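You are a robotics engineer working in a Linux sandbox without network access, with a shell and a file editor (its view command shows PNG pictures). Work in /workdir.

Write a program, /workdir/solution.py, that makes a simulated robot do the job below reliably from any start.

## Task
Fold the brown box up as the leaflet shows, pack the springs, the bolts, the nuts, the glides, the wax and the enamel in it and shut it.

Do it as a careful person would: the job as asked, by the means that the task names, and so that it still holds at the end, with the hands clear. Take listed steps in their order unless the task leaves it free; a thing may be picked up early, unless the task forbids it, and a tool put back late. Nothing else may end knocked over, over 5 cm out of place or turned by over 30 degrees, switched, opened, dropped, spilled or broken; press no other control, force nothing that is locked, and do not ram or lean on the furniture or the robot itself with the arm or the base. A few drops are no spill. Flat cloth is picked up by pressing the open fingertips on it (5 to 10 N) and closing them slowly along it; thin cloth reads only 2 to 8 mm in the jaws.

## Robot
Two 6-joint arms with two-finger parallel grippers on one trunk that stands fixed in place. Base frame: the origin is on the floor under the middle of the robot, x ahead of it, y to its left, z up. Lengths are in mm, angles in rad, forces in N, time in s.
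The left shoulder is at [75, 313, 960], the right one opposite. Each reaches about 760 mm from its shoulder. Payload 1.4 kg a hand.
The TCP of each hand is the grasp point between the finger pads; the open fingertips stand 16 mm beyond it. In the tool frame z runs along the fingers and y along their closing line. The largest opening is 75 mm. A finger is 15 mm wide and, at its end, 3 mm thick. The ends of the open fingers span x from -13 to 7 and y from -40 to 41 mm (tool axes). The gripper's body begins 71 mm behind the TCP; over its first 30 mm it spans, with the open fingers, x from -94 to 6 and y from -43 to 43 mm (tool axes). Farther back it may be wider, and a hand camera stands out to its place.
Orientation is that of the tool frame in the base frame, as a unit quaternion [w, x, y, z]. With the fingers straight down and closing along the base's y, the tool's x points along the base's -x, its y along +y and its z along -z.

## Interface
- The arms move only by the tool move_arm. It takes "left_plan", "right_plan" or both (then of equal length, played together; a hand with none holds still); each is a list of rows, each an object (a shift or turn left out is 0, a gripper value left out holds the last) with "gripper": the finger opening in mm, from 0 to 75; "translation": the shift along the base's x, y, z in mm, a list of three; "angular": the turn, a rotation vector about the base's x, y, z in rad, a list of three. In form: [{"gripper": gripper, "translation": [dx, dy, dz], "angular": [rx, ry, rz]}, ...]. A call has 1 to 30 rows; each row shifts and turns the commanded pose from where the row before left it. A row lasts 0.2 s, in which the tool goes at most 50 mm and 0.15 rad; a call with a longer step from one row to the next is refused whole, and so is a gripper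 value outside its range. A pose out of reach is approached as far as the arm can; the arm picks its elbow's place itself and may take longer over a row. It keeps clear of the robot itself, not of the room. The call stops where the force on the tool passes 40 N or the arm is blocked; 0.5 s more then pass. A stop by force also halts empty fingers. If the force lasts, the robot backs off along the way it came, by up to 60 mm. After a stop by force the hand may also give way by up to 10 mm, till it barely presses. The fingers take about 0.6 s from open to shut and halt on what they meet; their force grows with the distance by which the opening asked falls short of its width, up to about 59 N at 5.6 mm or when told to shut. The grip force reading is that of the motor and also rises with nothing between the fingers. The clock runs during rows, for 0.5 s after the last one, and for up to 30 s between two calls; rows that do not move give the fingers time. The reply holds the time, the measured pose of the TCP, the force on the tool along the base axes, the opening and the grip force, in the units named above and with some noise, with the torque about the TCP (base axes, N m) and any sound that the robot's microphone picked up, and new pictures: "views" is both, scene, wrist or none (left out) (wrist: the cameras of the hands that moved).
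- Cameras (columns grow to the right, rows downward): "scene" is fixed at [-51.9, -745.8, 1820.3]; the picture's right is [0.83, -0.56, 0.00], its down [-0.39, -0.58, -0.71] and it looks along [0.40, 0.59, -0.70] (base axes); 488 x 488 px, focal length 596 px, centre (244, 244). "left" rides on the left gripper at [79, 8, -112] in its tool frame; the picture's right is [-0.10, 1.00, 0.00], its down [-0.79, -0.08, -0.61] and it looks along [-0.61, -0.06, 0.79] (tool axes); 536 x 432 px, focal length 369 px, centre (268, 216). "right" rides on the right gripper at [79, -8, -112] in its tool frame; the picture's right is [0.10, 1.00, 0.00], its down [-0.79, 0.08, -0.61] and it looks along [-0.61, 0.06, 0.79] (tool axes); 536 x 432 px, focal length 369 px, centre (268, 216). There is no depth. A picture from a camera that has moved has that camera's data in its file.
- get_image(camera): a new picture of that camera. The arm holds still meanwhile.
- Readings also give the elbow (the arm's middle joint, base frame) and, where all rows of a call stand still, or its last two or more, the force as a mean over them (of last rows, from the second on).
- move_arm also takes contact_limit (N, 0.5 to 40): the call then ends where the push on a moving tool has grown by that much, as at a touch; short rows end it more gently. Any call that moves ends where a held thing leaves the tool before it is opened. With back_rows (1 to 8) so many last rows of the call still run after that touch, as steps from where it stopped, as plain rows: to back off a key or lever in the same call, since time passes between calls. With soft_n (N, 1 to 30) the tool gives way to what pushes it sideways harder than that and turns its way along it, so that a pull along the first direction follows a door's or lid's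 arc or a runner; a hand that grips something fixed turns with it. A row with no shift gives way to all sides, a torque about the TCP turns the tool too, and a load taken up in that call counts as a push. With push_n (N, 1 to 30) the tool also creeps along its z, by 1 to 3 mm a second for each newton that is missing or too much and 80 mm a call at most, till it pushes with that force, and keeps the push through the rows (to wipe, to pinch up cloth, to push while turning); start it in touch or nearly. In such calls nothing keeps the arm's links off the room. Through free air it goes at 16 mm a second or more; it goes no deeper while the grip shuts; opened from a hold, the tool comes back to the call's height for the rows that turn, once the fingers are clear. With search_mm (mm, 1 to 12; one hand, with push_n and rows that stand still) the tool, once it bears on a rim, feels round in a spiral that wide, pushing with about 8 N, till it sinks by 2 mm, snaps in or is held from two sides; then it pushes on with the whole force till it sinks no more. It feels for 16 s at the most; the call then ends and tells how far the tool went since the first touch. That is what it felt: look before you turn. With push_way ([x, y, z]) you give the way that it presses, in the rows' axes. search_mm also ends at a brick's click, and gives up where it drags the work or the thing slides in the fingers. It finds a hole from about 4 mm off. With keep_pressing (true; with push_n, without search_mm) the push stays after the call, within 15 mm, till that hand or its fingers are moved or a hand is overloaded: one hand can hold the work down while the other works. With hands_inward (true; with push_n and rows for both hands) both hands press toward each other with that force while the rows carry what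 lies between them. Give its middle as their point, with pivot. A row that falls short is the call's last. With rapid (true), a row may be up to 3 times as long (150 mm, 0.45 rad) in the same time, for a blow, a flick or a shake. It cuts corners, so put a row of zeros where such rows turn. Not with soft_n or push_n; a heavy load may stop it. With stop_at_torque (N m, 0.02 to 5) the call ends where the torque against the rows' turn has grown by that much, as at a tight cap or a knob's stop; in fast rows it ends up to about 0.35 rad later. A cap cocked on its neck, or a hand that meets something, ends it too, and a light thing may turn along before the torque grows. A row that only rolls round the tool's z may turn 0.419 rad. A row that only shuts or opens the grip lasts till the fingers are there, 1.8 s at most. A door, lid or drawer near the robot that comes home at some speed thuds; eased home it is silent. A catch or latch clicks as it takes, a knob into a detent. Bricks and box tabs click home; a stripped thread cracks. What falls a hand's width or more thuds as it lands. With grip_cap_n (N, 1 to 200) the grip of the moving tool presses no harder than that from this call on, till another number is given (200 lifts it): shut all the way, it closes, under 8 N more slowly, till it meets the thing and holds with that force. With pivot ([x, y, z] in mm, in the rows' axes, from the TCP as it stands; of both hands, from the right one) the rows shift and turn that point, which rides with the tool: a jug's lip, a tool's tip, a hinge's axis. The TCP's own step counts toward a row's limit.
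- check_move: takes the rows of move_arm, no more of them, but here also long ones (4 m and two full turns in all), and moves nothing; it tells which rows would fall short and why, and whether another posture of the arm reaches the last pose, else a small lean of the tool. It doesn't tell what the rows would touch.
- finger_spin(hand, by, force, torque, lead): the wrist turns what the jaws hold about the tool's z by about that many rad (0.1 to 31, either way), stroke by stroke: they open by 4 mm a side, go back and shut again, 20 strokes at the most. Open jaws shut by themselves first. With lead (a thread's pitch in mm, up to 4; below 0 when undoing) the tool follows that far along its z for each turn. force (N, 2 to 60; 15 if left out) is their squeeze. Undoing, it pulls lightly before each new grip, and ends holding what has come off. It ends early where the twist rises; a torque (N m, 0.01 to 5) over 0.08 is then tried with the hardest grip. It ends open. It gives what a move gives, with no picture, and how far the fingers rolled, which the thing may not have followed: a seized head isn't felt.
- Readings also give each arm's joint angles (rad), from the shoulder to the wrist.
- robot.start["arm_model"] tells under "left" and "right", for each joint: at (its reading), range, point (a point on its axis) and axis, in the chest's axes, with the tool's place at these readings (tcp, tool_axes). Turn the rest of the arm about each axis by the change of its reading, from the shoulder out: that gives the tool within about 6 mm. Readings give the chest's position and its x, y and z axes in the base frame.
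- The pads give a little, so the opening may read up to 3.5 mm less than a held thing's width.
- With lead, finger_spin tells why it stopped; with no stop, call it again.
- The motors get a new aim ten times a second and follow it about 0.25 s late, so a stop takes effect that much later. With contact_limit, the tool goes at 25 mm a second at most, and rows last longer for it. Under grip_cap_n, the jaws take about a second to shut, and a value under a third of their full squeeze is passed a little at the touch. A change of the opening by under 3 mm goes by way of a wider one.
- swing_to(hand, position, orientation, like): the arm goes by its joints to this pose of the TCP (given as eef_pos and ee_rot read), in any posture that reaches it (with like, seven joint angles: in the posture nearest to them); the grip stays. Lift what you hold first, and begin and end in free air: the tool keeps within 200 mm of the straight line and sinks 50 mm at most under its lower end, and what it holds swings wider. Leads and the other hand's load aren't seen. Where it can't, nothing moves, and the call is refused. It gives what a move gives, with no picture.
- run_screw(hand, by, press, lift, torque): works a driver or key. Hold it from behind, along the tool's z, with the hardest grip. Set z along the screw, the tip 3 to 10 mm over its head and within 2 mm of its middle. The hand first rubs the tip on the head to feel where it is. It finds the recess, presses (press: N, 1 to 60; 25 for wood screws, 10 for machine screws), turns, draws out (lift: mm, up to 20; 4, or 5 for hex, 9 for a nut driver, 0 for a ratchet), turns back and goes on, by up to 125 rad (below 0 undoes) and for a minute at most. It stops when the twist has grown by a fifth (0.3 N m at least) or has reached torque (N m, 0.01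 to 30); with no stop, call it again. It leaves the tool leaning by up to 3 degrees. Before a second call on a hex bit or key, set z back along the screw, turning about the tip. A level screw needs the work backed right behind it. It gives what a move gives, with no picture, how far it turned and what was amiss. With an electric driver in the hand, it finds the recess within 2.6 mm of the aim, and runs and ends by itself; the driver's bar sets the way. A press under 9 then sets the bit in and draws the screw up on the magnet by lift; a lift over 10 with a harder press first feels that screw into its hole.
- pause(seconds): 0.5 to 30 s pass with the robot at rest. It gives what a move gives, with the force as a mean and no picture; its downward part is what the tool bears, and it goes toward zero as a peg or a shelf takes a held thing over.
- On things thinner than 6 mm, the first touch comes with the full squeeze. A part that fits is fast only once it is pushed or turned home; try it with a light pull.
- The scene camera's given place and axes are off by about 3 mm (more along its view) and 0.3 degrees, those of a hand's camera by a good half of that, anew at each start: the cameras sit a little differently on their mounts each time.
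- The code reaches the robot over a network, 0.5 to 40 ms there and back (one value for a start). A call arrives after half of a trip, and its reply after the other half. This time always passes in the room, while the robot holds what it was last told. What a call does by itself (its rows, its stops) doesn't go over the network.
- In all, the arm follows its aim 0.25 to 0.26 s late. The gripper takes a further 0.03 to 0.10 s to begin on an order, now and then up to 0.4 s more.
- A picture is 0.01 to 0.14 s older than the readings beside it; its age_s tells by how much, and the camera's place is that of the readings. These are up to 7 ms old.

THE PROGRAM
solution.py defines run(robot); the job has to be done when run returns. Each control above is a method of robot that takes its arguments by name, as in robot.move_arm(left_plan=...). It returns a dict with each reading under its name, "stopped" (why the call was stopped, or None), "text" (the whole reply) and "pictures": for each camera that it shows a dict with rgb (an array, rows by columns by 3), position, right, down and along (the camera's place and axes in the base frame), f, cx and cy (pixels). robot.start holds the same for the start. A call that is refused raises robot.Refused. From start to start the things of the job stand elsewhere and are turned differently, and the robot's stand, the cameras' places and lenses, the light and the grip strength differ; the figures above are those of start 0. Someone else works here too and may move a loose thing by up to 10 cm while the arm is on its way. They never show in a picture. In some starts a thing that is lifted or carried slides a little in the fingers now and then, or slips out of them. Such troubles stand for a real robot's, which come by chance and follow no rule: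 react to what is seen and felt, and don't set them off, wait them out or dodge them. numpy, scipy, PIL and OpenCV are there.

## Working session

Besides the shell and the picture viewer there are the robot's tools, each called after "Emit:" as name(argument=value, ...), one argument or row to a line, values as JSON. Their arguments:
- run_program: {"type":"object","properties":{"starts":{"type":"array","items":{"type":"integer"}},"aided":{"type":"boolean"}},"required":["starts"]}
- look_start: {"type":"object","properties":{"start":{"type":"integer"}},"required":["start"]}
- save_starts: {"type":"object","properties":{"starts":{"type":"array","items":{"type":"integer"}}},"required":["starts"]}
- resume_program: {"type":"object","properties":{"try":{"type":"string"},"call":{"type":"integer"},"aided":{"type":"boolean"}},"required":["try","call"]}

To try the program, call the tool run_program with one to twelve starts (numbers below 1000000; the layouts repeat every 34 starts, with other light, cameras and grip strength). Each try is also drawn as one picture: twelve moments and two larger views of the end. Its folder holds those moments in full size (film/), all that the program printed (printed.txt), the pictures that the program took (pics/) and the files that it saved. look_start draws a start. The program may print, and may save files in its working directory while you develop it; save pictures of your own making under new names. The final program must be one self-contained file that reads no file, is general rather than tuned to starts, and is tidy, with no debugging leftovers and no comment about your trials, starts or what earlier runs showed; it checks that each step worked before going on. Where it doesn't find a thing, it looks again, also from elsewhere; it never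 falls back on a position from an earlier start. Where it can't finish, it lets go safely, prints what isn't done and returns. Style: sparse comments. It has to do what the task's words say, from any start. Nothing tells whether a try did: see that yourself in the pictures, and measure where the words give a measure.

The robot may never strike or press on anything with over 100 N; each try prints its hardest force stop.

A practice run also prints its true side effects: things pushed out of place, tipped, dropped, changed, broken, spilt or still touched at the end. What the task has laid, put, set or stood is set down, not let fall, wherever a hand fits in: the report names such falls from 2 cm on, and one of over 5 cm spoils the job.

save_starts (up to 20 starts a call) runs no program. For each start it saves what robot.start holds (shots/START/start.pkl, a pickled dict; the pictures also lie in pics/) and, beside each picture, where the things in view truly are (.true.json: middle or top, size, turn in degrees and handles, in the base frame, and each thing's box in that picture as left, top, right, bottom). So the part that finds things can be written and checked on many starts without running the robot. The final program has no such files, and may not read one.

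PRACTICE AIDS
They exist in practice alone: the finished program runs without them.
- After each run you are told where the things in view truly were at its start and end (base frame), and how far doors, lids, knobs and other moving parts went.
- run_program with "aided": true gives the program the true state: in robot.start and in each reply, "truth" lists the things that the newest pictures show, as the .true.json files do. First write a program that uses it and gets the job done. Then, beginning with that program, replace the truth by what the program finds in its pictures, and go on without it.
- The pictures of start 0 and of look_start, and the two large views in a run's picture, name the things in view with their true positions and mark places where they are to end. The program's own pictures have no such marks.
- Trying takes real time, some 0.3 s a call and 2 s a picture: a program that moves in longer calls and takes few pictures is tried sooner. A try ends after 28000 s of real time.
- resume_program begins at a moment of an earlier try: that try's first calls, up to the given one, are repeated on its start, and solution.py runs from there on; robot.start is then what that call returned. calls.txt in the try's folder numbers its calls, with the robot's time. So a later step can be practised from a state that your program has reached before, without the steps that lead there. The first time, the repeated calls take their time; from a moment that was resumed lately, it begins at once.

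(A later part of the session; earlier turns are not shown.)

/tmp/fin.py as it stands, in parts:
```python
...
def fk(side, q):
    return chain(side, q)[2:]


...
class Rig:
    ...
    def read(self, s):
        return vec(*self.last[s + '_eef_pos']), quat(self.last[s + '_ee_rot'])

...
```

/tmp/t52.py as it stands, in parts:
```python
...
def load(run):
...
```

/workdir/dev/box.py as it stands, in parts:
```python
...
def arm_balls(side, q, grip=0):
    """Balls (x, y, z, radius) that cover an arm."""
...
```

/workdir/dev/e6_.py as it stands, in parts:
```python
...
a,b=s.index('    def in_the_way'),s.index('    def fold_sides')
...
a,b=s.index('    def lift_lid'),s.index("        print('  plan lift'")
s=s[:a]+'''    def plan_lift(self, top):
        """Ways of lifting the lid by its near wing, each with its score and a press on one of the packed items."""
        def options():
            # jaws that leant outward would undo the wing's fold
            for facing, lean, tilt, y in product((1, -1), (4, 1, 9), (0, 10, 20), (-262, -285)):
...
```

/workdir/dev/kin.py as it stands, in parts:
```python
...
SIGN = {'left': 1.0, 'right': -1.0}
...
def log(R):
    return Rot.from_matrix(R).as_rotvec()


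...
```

```bash
cd /workdir/dev; sed -n '98,160p;200,309p' pack.py
```

```text
def grasps(item, height_under):
    """Ways of putting the open fingers round an item: cost, way, the item's axis between them and its width."""
    k = abs(item.R[2]).argmax()
    if is_round(item.name):
        axes = [(item.R @ level(deg), item.half[0]) for deg in range(0, 360, 20)] + [(item.R[:, 2] * m, item.half[2]) for m in (1, -1)]
    else:
        axes = [(item.R[:, j] * m, item.half[j]) for j in range(3) for m in (1, -1)]
    for axis, half in axes:
        if half > 31 or abs(axis[2]) > .65:
            continue
        lean = np.degrees(np.arcsin(abs(axis[2])))
        for follow in (1, .5) if lean > 8 else (0,):
            y = unit(axis * (1, 1, follow))
            upright = aim(y * y[2] - UP, np.cross(UP, y))
            for pitch in (0, -14, 14, -26, 26, -34, 34, -41, 41):
                for spare in (13, 8):
                    w = Way(item.c, upright @ ry(np.radians(pitch)), min(75, 2 * (half + spare)), at=PAD)
                    P = np.r_[fingers(w.grip), fingers(2 * half)] @ w.R.T + w.tcp()
                    lift = max(0, (height_under(P) + 3 - P[:, 2]).max() / -upright[2, 2])
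                    if lift < (item.half[2] - 1 if k == 2 else 6):
                        cost = lift * .8 + abs(pitch) / 12 + lean * (1.2 - follow) / 4 + (13 - w.grip / 2 + half) * .7
                        yield cost, w.by(-upright[:, 2] * lift), axis, 2 * half


def backed(w, mm):
    return w.by(-w.R[:, 2] * mm)


class Packer(Bench):
    carrier = None

    def height_under(self, P):
        return np.where(within(PARTS['near wing'][3], P) | within(PARTS['lid'][3], P), 3, ground(P @ self.rig.F.T + self.rig.o, self.board) - self.rig.o[2])

    def raised(self, w, mm):
        """The way moved up, square to its closing line. From under the stand's edge a hand comes out along its fingers."""
        if (self.rig.F @ w.p + self.rig.o)[0] < 215 and w.R[0, 2] < 0:
            return backed(w, -mm / w.R[2, 2])
        return w.by(unit(UP - w.R[:, 1] * w.R[2, 1]) * mm)

    def standing(self):
        return {name: frame for name, frame in self.shape().items() if name.split()[0] in ('near', 'far', 'front', 'top', 'inner') and 'wing' not in name}

    def choose(self, name, tray, keep=None):
        """The best grasp from which the item can also be put in the box: hand, way, axis and width. keep is a grasp to stay near."""
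        rig, item = self.rig, self.loose[name].into(self.rig.o, self.rig.F)
        planner, walls, best = self.planner(name), self.standing(), (60, None)
        options = [(cost + (np.linalg.norm(log(w.R @ keep[1].R.T)) * 8 + 9 * (s != keep[0]) if keep else 0), s, w, axis, width)
                   for cost, w, axis, width in grasps(item, self.height_under) for s in SIGN if ik(s, rig.F @ w.tcp() + rig.o, rig.F @ w.R)[1] > 0]
        for cost, s, w, axis, width in sorted(options, key=lambda o: o[0]):
            if cost + 1 > best[0] or best[1] and len(tray.known) > 6:
                break
            room = planner.rate(s, [(w, walls), (backed(w, 40).but(grip=75), walls), (backed(w, 90).but(grip=75), walls)], clear_of_tip=64)[0]
            room = min(room, panel_gap(fingers(w.grip) @ w.R.T + w.tcp(), walls) - 3)
            cost += max(0, 12 - room) * .7
            if room > 0 and cost + 1 < best[0]:
                place = tray.place(s, in_hand(item, w, axis), width)
                if place and cost + place[0] < best[0]:
                    best = cost + place[0], (s, w, axis, width)
                    note = f'cost {cost:.1f}+{place[0]:.1f} room {room:.0f}'  #D
        if best[1]: print('  choose', name, best[1][0], note, 'z', best[1][1].R[:, 2] * 57, 'x', best[1][1].R[:, 0], best[1][1].grip, best[1][3])  #D
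        return best[1]

    def lower(self, s, w, height):
        """Comes down on w in short steps; gives the height at which something bore the hand, or 0."""
        rig = self.rig
        free = rig.push(s)[2]
        for h in np.arange(0, height - 2, 6)[::-1]:
            ok = rig.go({s: self.raised(w, h)}, step=6, rest=2)
            above = rig.here(s, w.at, True).p[2] - w.p[2]
            rig.show(f'lower {h} free {free:.1f}', s)  #D
            if not ok or free - rig.push(s)[2] > 7 and above > h + 1:
                return max(above, 0)
        return 0

    def nudge(self, name):
        """Drags an item that cannot be gripped where it lies toward the middle of an arm's reach."""
        rig, item = self.rig, self.loose[name].into(self.rig.o, self.rig.F)
        if (abs(item.c[:2]) < 95).all():
            raise Trouble(f'the {name} cannot be gripped in the box')
        s = 'left' if self.loose[name].c[1] > 0 else 'right'
        planner, walls, bearing = self.planner(name), self.standing(), self.bearing(s, item.c)
        hand = fingers(0)

        def options():
            for course in range(0, 360, 30):
                d = level(bearing + course)
                swept = (item.skin()[::3] + np.arange(0, 101, 20)[:, None, None] * d).reshape(-1, 3)
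                x, y, _ = rig.F @ (item.c + d * 90) + rig.o - (60, 300 * SIGN[s], 0)
                cost = abs(np.hypot(x, y) - 380) / 10 + max(0, 220 - x) / 5 + max(0, y + 300 * SIGN[s] + 170 - rig.wall) / 3
                cost += 20 * ((self.height_under(swept) - swept[:, 2]).max() > 8 and item.tilt() < 5)
                cost += 20 * (min([other.gaps(swept).min() for other in planner.items], default=9) < 4) + 35 * (panel_gap(swept[len(swept) // 6:], walls) < 6)
                for tilt in (0, 20, -20, 30, -30, 38, 44):
                    for roll in (0, -50, 50, -95, 95):
                        R = swivel(np.cross(level(bearing), UP), tilt) @ aim(-UP, level(bearing + 180 + roll))

                        def way(mm, R=R, d=d):
                            P = (hand - TIP) @ R.T + (*(item.c + d * mm)[:2], 0)
                            return Way((*(item.c + d * mm)[:2], (np.maximum(self.height_under(P), self.height_under(P + d * 10)) + 3 - P[:, 2]).max()), R, 0)
                        first = next(mm for mm in range(-20, -140, -5) if item.gaps(hand @ R.T + way(mm).tcp()).min() > 7 or mm < -130)
                        if first > -90:
                            yield cost + abs(tilt) / 6, s, [(way(mm).by(UP * h), walls) for mm in (first, first + 100) for h in (0, 100)], (way, first)
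        found = planner.best(options())
        if not found or found[0][1] < 0:
            raise Trouble(f'the {name} cannot be reached')
        way, first = found[0][-1]
        print('  nudge', name, found[0][:3], way(first).p, way(first + 100).p, way(0).R[:, 2] * 57, way(0).R[:, 0])  #D
        self.park(OTHER[s])
        self.travel(s, way(first), grip_cap_n=10)
        rig.reach(s, way(first).by(UP * 30), tol=2, step=20)
        if self.lower(s, way(first), 30) < 5:
            for mm in range(first + 25, first + 101, 25):
                rig.go({s: [way(k) for k in (mm - 17, mm - 8, mm)]}, step=5, rest=1)
                rig.show('drag', s)  #D
                if np.linalg.norm(rig.here(s).p - way(mm).p) > 16:
                    break
        now = rig.here(s)
        rig.go({s: [now.by(unit(way(first).p - way(0).p) * 8), now.by(unit(way(first).p - way(0).p) * 8 + UP * 40)]}, step=10)
        self.loose[name] = Item(name, item.c + (now.p - way(first).p) * (.8, .8, 0), item.R).out_of(rig.o, rig.F)

    def pick(self, name, tray):
        """Grips an item and lifts it; gives the hand, the item in its axes and the width, or None."""
        rig, choice = self.rig, self.choose(name, tray)
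        if not choice:
            return self.nudge(name)
        for back in (90, 40):
            for _ in range(3):
                s, w, axis, width = choice
                look = backed(w, back).but(grip=75)
                if np.linalg.norm(log(rig.here(s).R @ w.R.T)) > .3 or np.linalg.norm(rig.here(s, w.at).p - look.p) > 70:
                    self.park(OTHER[s])
                    self.travel(s, backed(w, 90).but(grip=75), grip_cap_n=25)
                rig.go({s: look}, step=20, rest=3)
                if not self.glance(name, s) and back == 90 and not self.peer(name, w.p):
                    return
                choice = self.choose(name, tray, choice)
                if not choice:
                    return
                if choice[0] == s and np.linalg.norm(choice[1].p - w.p) < 12 and np.linalg.norm(log(choice[1].R @ w.R.T)) < .3:
                    break
        s, w, axis, width = choice
        rig.reach(s, self.raised(w, 24), tol=1.5, step=15, grip_cap_n=25)
        above = self.lower(s, w, 24)
        if above < 5:
            shut = self.raised(w, above + (above > 0)).but(grip=0)
            held = in_hand(self.loose[name].into(rig.o, rig.F), rig.here(s), axis)
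            rig.go({s: shut}, rest=7)
            print('  grip', name, rig.last[s + '_grip_width'], width)  #D
            if -6 < rig.last[s + '_grip_width'] - width < 5:
                self.carrier = s
                if rig.go({s: [self.raised(shut, 30), backed(self.raised(shut, 30), 45)]}, step=10) and rig.last[s + '_grip_width'] > width - 6:
                    return s, held, width
                return self.set_down()
        self.let_go(s, w.grip)

    def let_go(self, s, grip):
        rig = self.rig
        now = rig.here(s, loaded=True)
        rig.go({s: now}, step=4)
        rig.go({s: now.but(grip=min(grip, 75))}, rest=4)
        clear = self.raised(now, 30)
        clear = clear.by(UP * max(0, 70 - clear.p[2]))
        rig.go({s: [self.raised(now, 10), self.raised(now, 30), clear, backed(clear, 15).but(grip=75)]}, step=12, rest=3)
        self.carrier = None

    def set_down(self):
        """Lowers what a hand still carries onto whatever is under it."""
        rig, s = self.rig, self.carrier
        now = rig.here(s)
        if rig.last[s + '_grip_width'] > 8:
            self.lower(s, self.raised(now, -now.p[2] - 8), now.p[2] + 8)
        self.let_go(s, rig.last[s + '_grip_width'] + 12)
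```

```bash
cd /workdir/dev; sed -n '200,240p' ../runs/060_start25/out.txt | grep -v " fit \|lower" | cut -c1-170; ls ../runs/060_start25/ ; ls ../runs/060_start25/pics | awk -F_ '$1>=346 && $1<=395' | tr '\n' ' '
```

```text
352 spot springs true [187. 261.   6.] err [-2.5  0.7 -0.4] yaw -1 tilt 9/9
353 spot springs true [187. 261.   6.] err [-1.  -0.4 -0.7] yaw -0 tilt 8/9
  nudge springs (np.float64(-8.107983455388517), 15, np.float64(23.107983455388517)) [255.1 321.4  -5.8] [198.6 238.9   5.2] [ 35.   -2.7 -44.9] [-0.  -1.   0.1]
361 drag l at [242.8 302.7  -6.6] err [ 1.9  1.9 -0.8] [ 0.4 -0.3  0.4] push [-2.1  0.2  2. ]
362 drag l at [229.6 283.   -6.1] err [ 2.8  2.9 -0.2] [ 0.4 -0.3  0.6] push [-1.5 -0.   1.7]
363 drag l at [211.8 260.3  -5. ] err [-0.9  0.8 -2.9] [0.1 0.3 0.1] push [-1.6  0.5  2.2]
364 drag l at [197.8 239.6   2.1] err [-0.7  0.7 -3. ] [ 0.5 -0.1  0.4] push [-4.6  1.1  4.6]
366 spot springs true [202. 191.  -3.] err [-0.3 -0.3 -0.2] yaw 0 tilt 1/0
  nudge springs (np.float64(-22.76564439931843), np.float64(8.437328490537105), np.float64(31.202972889855534)) [212.4 116.8  -2.5] [231.3 215.   -3.7] [ 38.9  -7.5 -41. 
374 drag l at [217.1 140.3  -4.4] err [-0.1 -1.  -0.7] [-0.4  0.4 -0.5] push [-0.9  0.5  1.7]
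375 drag l at [223.3 164.6  -4.7] err [ 1.4 -1.3 -1. ] [-0.4 -0.  -0.3] push [-2.5  0.3  3.1]
376 drag l at [225.4 189.3  -5.8] err [-1.2 -1.2 -2.1] [-0.4 -0.  -0.3] push [-1.7  0.4  1.9]
377 drag l at [231.4 214.6  -4.7] err [ 0.1 -0.4 -1. ] [-0.5 -0.2 -0.3] push [-2.   0.3  2.3]
379 spot springs true [234. 272.  -3.] err [ 2.5  1.8 -0.5] yaw 0 tilt 1/0
  nudge springs (np.float64(-21.94416545385114), 15, np.float64(36.94416545385114)) [219.6 205.7  -5.8] [273.9 289.6  -5.8] [ 35.   -1.8 -44.9] [ 0.  -1.   0.1]
388 drag l at [233.5 225.9  -5.4] err [ 0.3 -0.8  0.5] [-0.  -0.2 -0.2] push [-0.5  0.2  0.3]
389 drag l at [247.7 247.4  -3.8] err [ 0.9 -0.2  2.1] [ 0.  -0.3 -0. ] push [ 0.8 -0.3 -1.2]
390 drag l at [260.1 268.5  -4.7] err [-0.2 -0.2  1.1] [ 0.  -0.2 -0.1] push [ 0.7 -0.2 -1. ]
391 drag l at [274.3 288.9  -5.6] err [ 0.4 -0.7  0.3] [-0.3 -0.4 -0.2] push [-0.5  0.3 -0. ]
393 spot springs true [284. 344.  -3.] err [ 3.4 -1.  -0.3] yaw -1 tilt 1/0
springs: the springs cannot be reached
calls.txt
film
film.png
log.pkl
out.txt
pics
printed.txt
solution.py
366_scene.json 366_scene.png 372_scene.json 372_scene.png 375_left.json 375_left.png 375_right.json 375_right.png 375_scene.json 375_scene.png 382_left.json 382_left.png 385_left.json 385_left.png 386_left.json 386_left.png 387_left.json 387_left.png 
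```

```bash
cd /workdir/dev; ls ../runs/060_start*/log.pkl | tr '\n' ' '; echo; sed -n '108,122p' ../runs/060_start51/out.txt | cut -c1-330; grep -n "plan near back ear\|^near back ear" ../runs/060_start51/out.txt ../runs/060_start31/out.txt | cut -c12-200; sed -n '114,119p' ../runs/060_start22/out.txt | cut -c1-260
```

```text
../runs/060_start21/log.pkl ../runs/060_start22/log.pkl ../runs/060_start23/log.pkl ../runs/060_start25/log.pkl ../runs/060_start31/log.pkl ../runs/060_start32/log.pkl ../runs/060_start36/log.pkl ../runs/060_start40/log.pkl ../runs/060_start43/log.pkl ../runs/060_start46/log.pkl ../runs/060_start51/log.pkl ../runs/060_start52/log.pkl 
161 pre l at [151.2 122.6  39. ] err [-0.3  0.2  0.8] [-0.5 -0.1 -0. ] push [ 0.   0.1 -1.3]
163 over l at [78.7 70.3 50.4] err [ 3.1 14.2 -0.3] [ 4.3 -0.5  0.1] push [ 1.3 -7.1 -3.7]
166 look 86 0.38 moved [  0. -17.] err [ 5.5 -4.8] 4.7 tilt 0 {'far front ear': '95/94.0 s0'} OFF {'near': '83/87.9', 'far': '88/94.4', 'near front ear': '-9/-15.2'} NEW {}
171 look 176 0.82 moved [  1. -18.] err [-0.  -8.3] 0.6 tilt 0 {'far front ear': '93/94.0 s6'} OFF {'near front ear': '-11/-15.2', 'far back ear': '0/-39.7'} NEW {'far back ear': -39.7}
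  plan near back ear right room 3.0 z [-14.8   0.  -55.1] x [-0.8  0.5  0.2] contact [39.9 50.1 15.8] hold [ 0. 40.  3.] [  1.  -14.7 -55.1] [-1.   0.3 -0.1]
176 look 138 0.93 moved [ -1. -21.] err [ 2.9 -8. ] 0.1 tilt 0 {} OFF {'far back ear': '0/-39.7'} NEW {}
178 eased r at [-108.2  -56.5   43.5] err [-3.5 -1.9 -1.7] [-0.1  0.4  0.1] push [ 0.8 -0.8  2. ]
179 peek near {'near': 82.1}
  STOP  [('right hand out of reach, approached as far as the arm can', "row 7 (row 7: the arm would meet the robot's body; short by 15.0 mm and 0.0 rad)")]
183 pre r at [-132.5 -111.7   96.7] err [ 1.  -2.2 47.3] [-0.3  0.1 -0. ] push [ 2.  -0.9  5.3]
  STOP  [('right hand out of reach, approached as far as the arm can', "row 2 (row 2: the arm would meet the robot's body; short by 6.0 mm and 0.0 rad)")]
near back ear: a hand was stopped
194 look 159 0.90 moved [ -1. -21.] err [ 2.3 -7. ] 0.5 tilt 0 {'near back ear': '-15/-15.2 s5'} OFF {'far back ear': '0/-39.7'} NEW {'near': 82.1}
  plan near front ear left room 11.9 z [-14.8  -0.  -55.1] x [-0. -1.  0.] contact [49.3 43.6 18.1] hold [ 40. -40.   3.] [  0.4  26.8 -50.3] [-0.6 -0.7 -0.4]
202 look 178 0.79 moved [ -1. -21.] err [ 1.  -8.4] 0.5 tilt 0 {} OFF {'far back ear': '0/-39.7'} NEW {}
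_start51/out.txt:112:  plan near back ear right room 3.0 z [-14.8   0.  -55.1] x [-0.8  0.5  0.2] contact [39.9 50.1 15.8] hold [ 0. 40.  3.] [  1.  -14.7 -55.1] [-1.   0.3 -0.1]
_start51/out.txt:119:near back ear: a hand was stopped
_start51/out.txt:138:  plan near back ear right room 3.6 z [-14.8   0.  -55.1] x [-1.   0.   0.3] contact [47.8 51.2 14.8] hold [ 0. 40.  3.] [  9.1 -11.6 -55.1] [-0.9 -0.5 -0. ]
_start51/out.txt:151:near back ear: a hand was stopped
_start51/out.txt:158:  plan near back ear right room 5.3 z [-14.8   0.  -55.1] x [-0.8  0.5  0.2] contact [40.8 48.3 14.2] hold [ 0. 40.  3.] [  9.1 -11.6 -55.1] [-0.9 -0.5 -0. ]
_start51/out.txt:168:near back ear: a hand was stopped
_start51/out.txt:174:  plan near back ear right room -2.6 z [-20.2  20.2 -49.4] x [-0.1 -0.9 -0.4] contact [52.2 50.8 19.2] hold [ 0. 40.  3.] [  0.9 -14.7 -55.1] [-1.   0.3 -0.1]
_start51/out.txt:179:near back ear: the arms would meet
_start51/out.txt:189:  plan near back ear right room 3.4 z [-14.8   0.  -55.1] x [-1.   0.   0.3] contact [47.7 51.4 14.9] hold [ 0. 40.  3.] [  9.  -11.7 -55.1] [-0.9 -0.5 -0. ]
_start51/out.txt:195:near back ear: a hand was stopped
_start51/out.txt:214:  plan near back ear right room 0.4 z [-14.8   0.  -55.1] x [-0.8 -0.5  0.2] contact [49.6 39.7 15.8] hold [40. 40.  3.] [  2.1 -26.7 -50.3] [-1.   0.2 -0.2]
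_start31/out.txt:108:  plan near back ear right room 3.5 z [-14.8   0.  -55.1] x [-1.   0.   0.3] contact [47.5 46.9 11.5] hold [ 0. 40.  3.] [ 16.7 -20.9 -50.3] [-0.9 -0.5 -0.1]
_start31/out.txt:115:near back ear: a hand was stopped
_start31/out.txt:131:  plan near back ear right room 4.2 z [-14.8   0.  -55.1] x [-0.8  0.5  0.2] contact [41.8 45.8 12.4] hold [ 0. 40.  3.] [  1.1 -26.7 -50.3] [-1.   0.3 -0.2]
_start31/out.txt:138:near back ear: a hand was stopped
_start31/out.txt:151:  plan near back ear right room 7.7 z [-14.8   0.  -55.1] x [-0.8  0.5  0.2] contact [41.1 42.9 10.6] hold [ 0. 40.  3.] [  0.9 -26.7 -50.3] [-0.9  0.3 -0.2]
_start31/out.txt:158:near back ear: a hand was stopped
_start31/out.txt:166:  plan near back ear right room 1.6 z [-28.5   0.  -49.4] x [-0.4  0.9  0.2] contact [42.6 41.5 12.6] hold [ 0. 40.  3.] [  1.  -26.7 -50.3] [-0.9  0.3 -0.2]
_start31/out.txt:177:near back ear: a hand was stopped
_start31/out.txt:187:  plan near back ear right room 1.1 z [-14.8   0.  -55.1] x [-0.5 -0.9  0.1] contact [51.6 42.2 33.1] hold [40. 40.  3.] [  1.8 -26.7 -50.3] [-1.   0.2 -0.2]
_start31/out.txt:196:near back ear: a hand was stopped
_start31/out.txt:209:  plan near back ear right room 4.1 z [-14.8   0.  -55.1] x [-1.   0.   0.3] contact [48.3 48.3 12.6] hold [ 0. 40.  3.] [ 16.1 -21.4 -50.3] [-0.9 -0.5 -0.1]
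_start31/out.txt:215:near back ear: a hand was stopped
_start31/out.txt:222:  plan near back ear right room 0.3 z [-20.2  20.2 -49.4] x [-0.1 -0.9 -0.4] contact [52.1 48.9 29.8] hold [40. 40.  3.] [  9.2 -11.5 -55.1] [-0.9  0.3 -0.2]
_start31/out.txt:224:near back ear: the arms would meet
_start31/out.txt:226:  plan near back ear right room 1.8 z [-14.8   0.  -55.1] x [-0.5 -0.9  0.1] contact [51.1 43.  17.5] hold [ 0. 40.  3.] [  1.2 -35.1 -44.9] [-0.9  0.2 -0.2]
167 152 now 152 extra 5.0 r at [-64.9 -28.3  22.9] err [3.8 1.7 2.2] [ 0.6  0.  -0.3] push [ 4.4 -0.  -9. ]
169 152 now 152 extra 5.1 r at [-64.9 -28.7  22.5] err [3.8 1.3 1.8] [ 0.6  0.  -0.3] push [ 4.3  0.  -8.7]
170 peek near {'near': 148.9, 'near front ear': -37.0, 'near back ear': -36.9}
  STOP  [('right hand out of reach, approached as far as the arm can', 'row 15 (row 15: the arm would meet the other arm; short by 6.0 mm and 0.0 rad)')]
near: a hand was stopped
180 look 219 0.82 moved [-63.  -3.] err [1.1 1.7] 0.0 tilt 0 {'near': '88/88.8 s7', 'near back ear': '-11/-18.5 s2', 'near front ear': '-19/-18.5 s0'} OFF {} NEW {}
```

```bash
cd /workdir/dev; sed -n '117,200p' ../runs/060_start52/out.txt | grep -v REACH | sed "s/'//g; s/ ear//g; s/moved \[[^]]*\] //; s/tilt 0//; s/np.float64//g" | cut -c1-200; sed -n '108,116p' ../runs/060_start32/out.txt | cut -c1-200
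```

```text
199 peek near {near: 80.5, far: 87.5}
201 pre l at [-139.8  112.3   47.2] err [-2.  -0.1 -1.2] [ 0.  -0.2 -0.3] push [0.1 0.9 3.5]
203 over l at [-80.5  54.9  18.2] err [-8.  -1.6 -0. ] [-0.2  0.9 -0.3] push [0.3 1.  3.1]
206 look 199 0.84 err [0.1 0.2] -0.1  {near front: 91/90.6 s4} OFF {far back: -2/-21.8} NEW {}
  plan far back left room 2.3 z [ 28.5   0.  -49.4] x [0. 1. 0.] contact [49.3 40.2 15.3] hold [-40.   0.   3.] [ 25.6  32.9 -38.9] [ 0.3 -0.8 -0.5]
  STOP stopped in row 18 (right hand): the force on the tool passed its limit at 40 N (the r []
218 look 116 0.81 err [ 2.8 -1.3] 0.7  {} OFF {near: 83/55.6, far back: -2/-21.8} NEW {near: 55.6}
220 eased l at [107.  -48.8  45.9] err [2.4 0.2 1.3] [-0.  -0.5  0. ] push [-0.1 -0.2  0.4]
221 peek far {near: 68.4, far: 81.0}
223 pre l at [ 146.4 -116.9   39.9] err [-0.8  2.3 -3. ] [ 0.2  0.4 -0.2] push [-1.7  0.1  2.3]
far back: the arms would meet
231 look 171 0.87 err [1.7 1.4] 0.9  {far back: -12/-11.3 s5} OFF {near: 84/74.3} NEW {near: 74.3}
  plan seat near ((14.731171651829479), 15, (0.2688283481705203), left)
233 look 142 0.87 err [0.8 1.8] 1.0  {} OFF {} NEW {}
236 seated l at [-69.4  92.6  52.7] err [ 2.6 -0.1  0.5] [-0.2 -0.5  0. ] push [-0.1  0.1 -5.4]
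237 peek near {near: 92.0, near front: 94.9}
239 look 137 0.84 err [0.4 0.7] 0.9  {near: 72/91.9 s3, near back: 86/87.2 s1, near front: 85/90.7 s1} OFF {} NEW {}
  plan far front left room 11.8 z [ 20.2 -20.2 -49.4] x [-0.5 -0.8  0.1] contact [47.7 31.7 14.8] hold [-40. -40.   3.] [ 14.3   3.5 -55.1] [-0.7  0.7 -0.1]
245 look 83 0.69 err [2.6 0.7] 0.6  {} OFF {near: 76/91.9, near front: 84/90.6} NEW {}
247 eased l at [107.7  71.2  55.7] err [ 2.1 -0.9  1.3] [-0.2 -0.5  0. ] push [-0.1  0.4  0.2]
248 peek far {far: 83.2}
250 pre l at [142.1 118.4  43.7] err [-2.1  1.4 -1.2] [0.2 0.3 0.1] push [-0.  -0.5 -0.2]
252 over l at [73.2 46.5 20.7] err [ 2.6 -2.8  2.4] [-0.6 -0.7  0.3] push [-0.   0.5  0.7]
255 look 131 0.70 err [ 1.6 -1.4] 0.0  {far front: 88/88.7 s6} OFF {near: 76/91.9, near front: 86/90.6} NEW {far: 83.5}
  plan far back left room 2.5 z [ 28.5   0.  -49.4] x [-0.4 -0.9 -0.3] contact [46.7 54.3 46.2] hold [-40.   0.   3.] [ 26.2  32.4 -38.9] [ 0.2 -0.8 -0.5]
265 look 88 0.92 err [ 0.4 -0.5] 0.8  {} OFF {near: 76/58.9, near front: 86/90.5} NEW {near: 58.9}
268 pre l at [ 128.7 -102.3   52.3] err [2.3 0.3 3.9] [-0.2 -0.1 -0.3] push [ 1.6 -0.9 -3.3]
  STOP stopped in row 4 (right hand): the force on the tool passed its limit at 40 N (the re []
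far back: a hand was stopped
279 look 175 0.89 err [1.8 0.7] 0.7  {far back: -12/-11.1 s6} OFF {near front: 86/90.5} NEW {near: 74.3}
  plan seat far ((14.818296669365148), 15, (0.18170333063485108), left)
281 look 167 0.83 err [3.7 1.4] 0.4  {} OFF {near: 79/74.3} NEW {}
285 seated l at [68.8 92.5 53.6] err [-3.2 -0.6  1.4] [-0.1  0.6 -0.1] push [ 0.3 -0.2 -6.1]
286 peek far {far: 92.0}
288 look 168 0.83 err [ 3.5 -0.5] 0.4  {far: 90/90.0 s4, far front: 90/88.7 s6, far back: 40/-11.2 s0} OFF {near: 79/74.4} NEW {}
  plan seat near ((14.865708611384264), 15, (0.1342913886157362), left)
291 look 138 0.80 err [ 1.7 -2.1] 0.5  {} OFF {far back: 40/-11.2} NEW {}
294 seated l at [-69.9 -94.5  54.4] err [2.1 0.3 2.2] [ 0.4 -0.7 -0.1] push [-0.3 -0.  -7.5]
295 peek near {near: 92.0, near back: 84.8}
297 look 147 0.81 err [ 1.7 -0.8] 0.6  {near: 92/91.9 s3, near back: 86/85.6 s4, near front: 91/90.4 s1} OFF {far back: 40/-11.2} NEW {}
  plan slide [-41.1 -22.5   0. ] 0.0
301 drag [-1.1 -0.3  0. ] l at [-21.4 -62.1   6.7] err [4.4 1.1 3.7] [ 0.8 -1.2 -0.1] push [ -0.8  -0.1 -11.7]
302 drag [-3.6 -0.9  0. ] l at [-20.3 -63.6   7.2] err [11.5  2.8  4.2] [ 0.9 -2.5 -0.2] push [ -2.6  -1.  -11.4]
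303 drag [-5.7 -1.7  0. ] l at [-28.1 -65.9   6.6] err [9.5 3.8 3.6] [ 1.6 -2.6 -0.6] push [ -5.5  -1.9 -11.1]
304 drag [-6.9 -2.3  0. ] l at [-38.7 -70.3   6.5] err [4.8 2.6 3.5] [ 1.1 -1.7 -0.4] push [ -7.   -2.1 -11.3]
305 drag [-6.4 -2.4  0. ] l at [-52.7 -75.9   6.8] err [-3.4  0.2  3.8] [0.5 0.1 0. ] push [ -7.   -1.7 -12.3]
306 drag [-5.6 -2.4  0. ] l at [-60.1 -80.    6.9] err [-4.9 -0.7  3.9] [-0.   0.8  0.1] push [ -6.1  -1.6 -12.6]
307 drag [-5.1 -2.6  0. ] l at [-64.6 -81.8   6.7] err [-3.6  0.7  3.7] [0.3 0.4 0. ] push [ -5.6  -1.8 -12.1]
  seek [-61.5   6.    0. ] 0.890784244619107
312 look 221 0.80 err [0.1 1. ] 0.1  {} OFF {far back: 40/-11.3} NEW {}
  plan far back right room 1.3 z [ 20.2  20.2 -49.4] x [-0.5  0.8  0.1] contact [47.6 32.3 15.3] hold [ 0. 40.  3.] [  0.   0. -57.] [-1.   0.3  0. ]
317 look 110 0.78 err [3.3 0.5] -0.2  {} OFF {far back: 40/-11.3} NEW {}
319 eased r at [107.9 -73.   54.9] err [ 2.3 -0.9  0.5] [ 0.2 -0.7 -0.2] push [-0.2 -0.4 -0. ]
320 peek far {far: 82.7}
325 pre r at [ 151.3 -113.6   60.9] err [ 7.   3.5 16. ] [ 1.  -1.8 -0.1] push [ 1.7  3.3 -4.9]
327 over r at [ 86.2 -53.7  23.1] err [7.1 4.  6.5] [ 0.6 -1.5 -0.2] push [ 0.8  1.  -0.5]
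330 look 129 0.83 err [ 1.9 -1.1] -0.1  {far back: 94/93.8 s6} OFF {} NEW {far: 84.4}
== front 332 970 cpu 55 13:36:33
  plan front left room 15.0 place 0 z [  0.    6.  -56.7] x [-1.  0.  0.] hold [  0.  -43.7   3. ] [ 18.6  19.2 -50.3] [-0.6 -0.6 -0.5]
338 look 176 0.64 err [1.3 0.6] -0.3  {} OFF {} NEW {}
343 down l at [ -0.6 211.7   3.3] err [-0.6 -0.1  0.3] [ 0.   0.4 -0.4] push [ 0.2 -0.  -3.6]
344 push l at [ -0.4 204.6   3.3] err [-0.4 -1.2  0.3] [ 0.1  0.2 -0.2] push [-0.1 -6.9 -3.6]
345 12 l at [  0.8 201.4  26.9] err [ 0.8 -1.7  1.2] [-0.2  0.1 -0.1] push [-0.2 -5.3 -2.4]
346 24 l at [ -0.4 192.8  47.8] err [-0.4 -3.   0.4] [-0.4  0.2 -0.3] push [-0.3 -4.7 -2. ]
347 36 l at [  0.1 180.4  68.5] err [ 0.1 -3.6  1.4] [-0.3  0.3  0.1] push [-0.4 -3.1 -3.4]
350 look 124 0.59 err [ 1.4 -2.1] 0.2  {front: 17/9.3 s-5} OFF {} NEW {}
  plan roll left room 15.0 z [  0.   -9.9 -56.1] x [-1.  0.  0.] [  0.  204.9  19.1] hold [-30. -45.   3.] [ 14.4   3.2 -55.1] [-0.7  0.7 -0.1]
357 look 181 0.86 err [0.8 1.2] 0.0  {} OFF {} NEW {}
359 0.50 extra [0. 0. 0.] lift 0.0 l at [ -1.4 200.6  35.5] err [-1.4 -0.2 -0.3] [0.4 0.6 0. ] push [ 0.6 -2.5  0.8]
360 1.00 extra [0.2 0.  0. ] lift 0.0 l at [ -0.5 195.1  51.8] err [-0.5  1.2  0.5] [ 0.7  0.6 -0.3] push [ 0.9 -3.6 -0.5]
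361 1.50 extra [ 0.3 -0.1  0. ] lift 0.0 l at [ -1.1 176.7  79. ] err [-1.1  2.3  0.7] [ 1.   0.7 -0.3] push [ 1.2 -3.9 -0.2]
362 2.00 extra [ 0.5 -0.5  0. ] lift 0.0 l at [ -0.8 144.6 101.5] err [-0.8 -3.   3.6] [-0.3  0.7  0.1] push [ 1.1 -2.2  0.1]
363 2.50 extra [ 0.6 -0.1  0. ] lift 0.0 l at [ -0.7 116.4  93. ] err [-0.7 -1.6 -0.6] [0.1 0.5 0.1] push [ 1.1 -0.8  2.5]
364 3.00 extra [0.7 0.2 0. ] lift 0.0 l at [ 1.9 88.4 96. ] err [ 1.9 -1.6 -0. ] [ 0.3 -0.1  0. ] push [ 1.  -0.8  1.8]
365 3.50 extra [0.4 0.4 0. ] lift 0.0 l at [ 1.7 81.8 97. ] err [ 1.7 -3.   2.6] [-0.7 -0.2  0.4] push [-0.  -1.5 -1.1]
366 4.00 extra [0.1 0.9 0. ] lift 0.0 l at [ 0.7 76.1 95.1] err [ 0.7 -3.7  3. ] [-1.4 -0.1  0.3] push [-0.6 -1.5 -2.2]
192 eased l at [106.3 -51.2  45.5] err [1.7 0.1 0.7] [-0.3  0.   0.1] push [ 0.5 -0.1  0.7]
193 peek far {'far': 81.9}
195 pre l at [ 138.4 -111.9   53.8] err [ 4.  -1.8  4.3] [-0.3 -0.3  0.2] push [ 0.9 -0.  -2. ]
far back ear: the arms would meet
203 look 183 0.90 moved [9. 9.] err [ 2.4 -1.2] 0.8 tilt 0 {'far back ear': '-36/-34.8 s6'} OFF {} NEW {'far': 82.0}
  plan seat far (np.float64(14.717216738080992), 15, np.float64(0.2827832619190076), 'left')
205 look 153 0.84 moved [9. 9.] err [ 3.1 -0.6] 0.7 tilt 0 {} OFF {} NEW {}
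208 seated l at [73.5 94.1 55.9] err [1.5 0.2 3.7] [-0.2  0.1 -0.2] push [ 0.4  0.8 -8.1]
209 peek far {'far': 91.9, 'far front ear': 86.1}
```

```bash
cd /workdir/dev; grep -h "  board" ../runs/060_start{51,31,52}/out.txt; sed -n '/^def arm_balls/,/^def leftmost/p' kin.py box.py; sed -n '/^FINGER/,/^def touching/p' box.py | head -50; cat > q8.py <<'EOF'
exec(open('mock.py').read())
for k in (51,31):
    f=open(f'../runs/060_start{k}/log.pkl','rb');low=[]
    while True:
        try: n,name,kw,o=pickle.load(f)
        except Exception: break
        if 'time' not in o: continue
        for s in SIGN:
            q=np.delete(o[s+'_joint angles'],2);b=arm_balls(s,q,o[s+'_grip_width'])
            d=np.where(b[:,2]>815,np.hypot(np.maximum(b[:,0]-162,0),np.maximum(b[:,2]-893,0))-b[:,3],99);i=d.argmin()
            hit=[v for key,v in o.items() if key.startswith(s) and 'out of reach' in key and 'body' in v]
            if hit: print(k,n,s,f'{d[i]:.0f}',i,len(b),b[i],'minx',(b[:,0]-b[:,3])[12:].min().round(),hit[0][-32:-12])
            elif d[i]<12: low.append(f'{n}{s[0]}:{d[i]:.0f}/{i}')
    print(low[:60])
EOF
python3 q8.py | cut -c1-700 | awk 'NR%2==1 || /^\[/'
```

```text
  board [366.7 152.2 751. ] -0.2 blank [368.6 151.7 751. ] -0.4 2.6
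  board [368.3 159.6 751. ] -0.4 blank [368.8 151.6 751. ] -0.4 7.9
  board [352.4 174.1 751. ] 1.0 blank [324.3 163.9 751. ] 9.0 55.8
  board [352.1 176.1 751. ] 0.9 blank [324.2 163.7 751. ] 9.0 56.1
  board [500.  148.8 751. ] 1.4 blank [500.9 147.6 751. ] 1.4 1.2
  board [500.5 149.1 751. ] 1.3 blank [500.9 147.2 751. ] 1.4 1.8
def arm_balls(side, q, grip=0):
    """Balls (x, y, z, radius) that cover an arm."""
    (_, shoulder, elbow, wrist, roll, _), axes, p, R = chain(side, q)
    across, motor = axes[1], axes[4] * SIGN[side]
    along = turn(across * FORE_BEND) @ unit(wrist - elbow)
    balls = [(*shoulder + (elbow - shoulder) * k, 34) for k in (.4, .55, .7, .85)]
    balls += [(*p + across * k, 36) for p in (elbow, (elbow + wrist - along * 170) / 2, wrist - along * 170) for k in (-20, 20)]
    balls += [(*wrist - along * k, 34) for k in (35, 70, 105, 140)]
    balls += [(*wrist, 42), (*(wrist + roll) / 2 + motor * 30, 40)] + [(*roll + motor * k, 37) for k in (0, 35, 70)]
    hand = HAND_BALLS + (0, 0, 0, (grip or 0) / 3) * (HAND_BALLS[:, 2:3] > -60)
    return np.r_[balls, np.c_[hand[:, :3] @ R.T + p, hand[:, 3]]]


def leftmost(balls):
FINGER_RIBS = ((16, -6, 3), (6, -16, 5), (-6, -28, 7.5), (-18, -40, 10), (-30, -52, 14), (-45, -82, 20), (-60, -92, 25))
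FINGER = np.array([(x, y, z) for z, back, thick in FINGER_RIBS for x in np.linspace(back, 6, 2 + int(-back / 22)) for y in (0, thick)])
PALM = np.r_[grid(np.linspace(-94, 6, 6), np.linspace(-45, 45, 5), (-71, -101)),
             [(-44 + 36 * np.cos(a), 36 * np.sin(a), z) for a in np.arange(8) * np.pi / 4 for z in (-122, -144)],
             grid((25, 48), (0,), (-110,)), grid((67, 99), (-22, 0, 22), (-102, -134))]
HAND_BALLS = np.array([(-6, 0, 0, 18), (-22, 0, -38, 30), (-62, 0, -55, 32), (-44, 0, -125, 42), (35, 0, -110, 14), (60, 0, -114, 14), (83, 0, -118, 24)]
                      + [(x, y, -85, 33) for x in (-20, -68) for y in (-20, 20)])


def hand_cloud(grip):
    f = FINGER + (0, (grip or 0) / 2, 0)
    f[:, 1] = np.minimum(f[:, 1], 52)
    return np.r_[f, f * (1, -1, 1), PALM]


def arm_balls(side, q, grip=0):
    """Balls (x, y, z, radius) that cover an arm."""
    (_, shoulder, elbow, wrist, roll, _), axes, p, R = chain(side, q)
    across, motor = axes[1], axes[4] * SIGN[side]
    along = turn(across * FORE_BEND) @ unit(wrist - elbow)
    balls = [(*shoulder + (elbow - shoulder) * k, 34) for k in (.4, .55, .7, .85)]
    balls += [(*p + across * k, 36) for p in (elbow, (elbow + wrist - along * 170) / 2, wrist - along * 170) for k in (-20, 20)]
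    balls += [(*wrist - along * k, 34) for k in (35, 70, 105, 140)]
    balls += [(*wrist, 42), (*(wrist + roll) / 2 + motor * 30, 40)] + [(*roll + motor * k, 37) for k in (0, 35, 70)]
    hand = HAND_BALLS + (0, 0, 0, (grip or 0) / 3) * (HAND_BALLS[:, 2:3] > -60)
    return np.r_[balls, np.c_[hand[:, :3] @ R.T + p, hand[:, 3]]]


def leftmost(balls):
    return (balls[:, 1] + balls[:, 3]).max()


def ball_gap(a, b):
    return (cdist(a[:, :3], b[:, :3]) - a[:, 3:] - b[:, 3]).min()


def panel_gap(points, placed, skip=()):
    gap = 1e3
    for name, (R, t) in placed.items():
        if name not in skip:
            outline = PARTS[name][3]
            P = (points - t) @ R
            d = np.maximum(np.maximum((*outline.min(0), 0) - P, P - (*outline.max(0), 3)), 0)
            gap = min(gap, np.sqrt((d * d).sum(1).min()))
    return gap


def finger_skin():
    z, back, thick = np.array(FINGER_RIBS[::-1], float).T
    return np.array([(x, y, h) for h in np.arange(16, -50, -2.) for x in np.linspace(np.interp(h, z, back), 6, 5) for y in (0, np.interp(h, z, thick))])
51 181 right 1 19 30 [180.6  77.7 843.9  18.1] minx 118.0 y; short by 15.0 mm 
51 247 right 0 19 30 [180.4  73.8 840.   18.1] minx 102.0 y; short by 13.0 mm 
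51 277 right 0 19 30 [180.5  76.1 848.7  18.1] minx 117.0 dy; short by 3.0 mm 
51 284 right -1 19 30 [179.1  75.1 843.   18.1] minx 115.0 ; short by 4.0 mm an
51 607 right 17 25 30 [ 192.6 -253.5  920.9   24. ] minx 161.0 dy; short by 4.0 mm 
['29l:0/21', '50l:8/20', '52l:3/29', '53l:3/29', '54l:6/29', '55l:3/29', '56l:4/29', '62l:1/29', '63l:0/29', '87l:11/19', '89l:1/27', '175r:2/19', '176r:1/19', '182r:1/19', '183r:0/19', '185r:0/19', '186r:1/19', '187r:1/19', '188r:0/19', '189r:-0/19', '190r:11/19', '241r:8/19', '242r:7/19', '248r:1/19', '250r:1/19', '251r:1/19', '252r:1/19', '253r:1/19', '271r:5/19', '272r:5/19', '278r:1/19', '279r:1/19', '281r:-1/19', '282r:-1/19', '283r:-1/19', '285r:-1/19', '286r:10/19', '294r:9/19', '295r:8/19', '300r:0/27', '301r:-0/27', '302r:2/27', '303r:1/27', '304r:1/27', '305r:1/27', '306r:2/27', '329r:8/19', '330r:5/19', '335r:5/23', '337r:4/23', '338r:3/23', '339r:3/23', '340r:3/23', '341r:3/23',
31 177 right 0 19 30 [180.2  92.6 842.4  18.1] minx 95.0 dy; short by 4.0 mm 
31 185 right -1 19 30 [179.2  92.5 838.5  18.1] minx 93.0 ; short by 3.0 mm an
31 240 right -0 19 30 [179.7  85.9 838.1  18.1] minx 108.0 dy; short by 5.0 mm 
31 287 right -1 19 30 [179.2  85.  841.5  18.1] minx 107.0 dy; short by 3.0 mm 
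31 295 right -1 19 30 [179.4  85.5 838.5  18.1] minx 107.0 ; short by 3.0 mm an
['48l:7/19', '49l:6/19', '50l:3/26', '51l:5/26', '52l:6/26', '58l:-0/26', '59l:-0/26', '84l:5/19', '85l:7/19', '86l:10/26', '87l:10/26', '171r:8/19', '172r:6/19', '178r:1/19', '179r:1/19', '181r:-1/19', '182r:-1/19', '183r:-1/19', '184r:-1/19', '186r:-1/19', '187r:-1/19', '188r:10/19', '197l:8/19', '231r:9/19', '232r:8/19', '238r:0/19', '239r:1/19', '241r:-1/19', '242r:-1/19', '243r:-1/19', '244r:-1/19', '246r:-1/19', '247r:-1/19', '248r:10/19', '258l:-6/19', '259l:-2/19', '260l:8/20', '288r:-0/19', '289r:0/19', '291r:-1/19', '292r:-1/19', '293r:-1/19', '294r:-1/19', '296r:-1/19', '297r:-1/19', '298r:10/19', '314r:1/19', '315r:0/19', '323r:3/19', '324r:3/19', '325r:2/19', '326r:2/19', '327r:
```

```bash
cd /workdir/dev; cat > q9.py <<'EOF'
exec(open('mock.py').read())
f=open(f'../runs/060_start51/log.pkl','rb')
while True:
    n,name,kw,o=pickle.load(f)
    if n in (174,175,176,178,180,181):
        s='right';q=np.delete(o[s+'_joint angles'],2)
        print(n,o[s+'_eef_pos'],fk(s,q)[0],o[s+'_joint angles'],[t['centre'] for t in o.get('truth') or [] if t['name']=='brown box'],list(o['pictures']))
        if n==181: print(arm_balls(s,q)[14:].T)
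        if n==176: cv2.imwrite('/tmp/a.png',cv2.resize(cv2.imdecode(o['pictures']['scene']['png'],1)[...,::-1],None,fx=1.5,fy=1.5))
    if n>181: break
EOF
python3 q9.py; grep "cal 0" ../runs/060_start51/out.txt | cut -c90-230
```

```text
174 [262.7, -488.5, 946.6] [ 262.8 -488.2  946.2] [-0.745, 0.147, 0.0, 1.794, 1.152, 1.559, -0.065] [[359.0, 131.0, 752.0]] []
175 [177.1, 76.9, 872.8] [177.5  76.8 872.7] [1.042, 0.543, 0.0, 1.641, 0.997, 1.288, 1.616] [[359.0, 131.0, 752.0]] []
176 [176.2, 76.2, 872.7] [176.2  76.  872. ] [1.044, 0.545, 0.0, 1.641, 1.005, 1.288, 1.632] [[359.0, 131.0, 752.0]] ['scene', 'right', 'left']
178 [249.6, 97.1, 815.1] [249.6  97.3 815.4] [0.927, 0.853, 0.0, 1.351, 1.019, 1.3, 1.518] [[359.0, 131.0, 752.0]] []
180 [279.1, 93.7, 850.9] [279.4  93.7 850.8] [0.873, 0.864, 0.0, 1.18, 1.183, 1.312, 1.468] [[359.0, 131.0, 752.0]] []
181 [175.4, 80.6, 845.4] [175.9  81.  845.5] [1.052, 0.599, 0.0, 1.667, 0.923, 1.29, 1.648] [[359.0, 131.0, 752.0]] []
[[ 256.1  270.1  254.4  271.7  289.   180.6  203.2  239.2  243.5  177.3  158.7  141.6  202.9  225.2  240.7  263. ]
 [  43.4   68.    40.4   70.8  101.1   77.7   65.1   41.3   44.5   89.6  103.1  115.4   45.1   78.2   18.5   51.6]
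 [1067.2 1028.8  993.3  991.6  989.9  843.9  876.   881.4  953.5  960.7  971.3  981.4  923.   920.3  910.   907.2]
 [  42.    40.    37.    37.    37.    18.    30.    32.    42.    14.    14.    24.    33.    33.    33.    33. ]]
/7.5', '33/3.4'] [ 0.1  0.1  0.   0.2  0.1  2.4 14.9  2.5 -0.9 -0.2 -1.2 -0.3  1.1 -0.3  1.3 -0.1 -0.1  0. ] [-0.1 -0.4 -0.1  0.3]
1.8', '49/1.1'] [-0.1  0.2 -0.2  3.   1.3  1.1 20.2  3.9 -2.2 -0.  -1.  -0.2  1.9 -0.3  1.1 -0.1 -0.1 -0. ] [-0.4 -0.1  0.2 -0.1]
```

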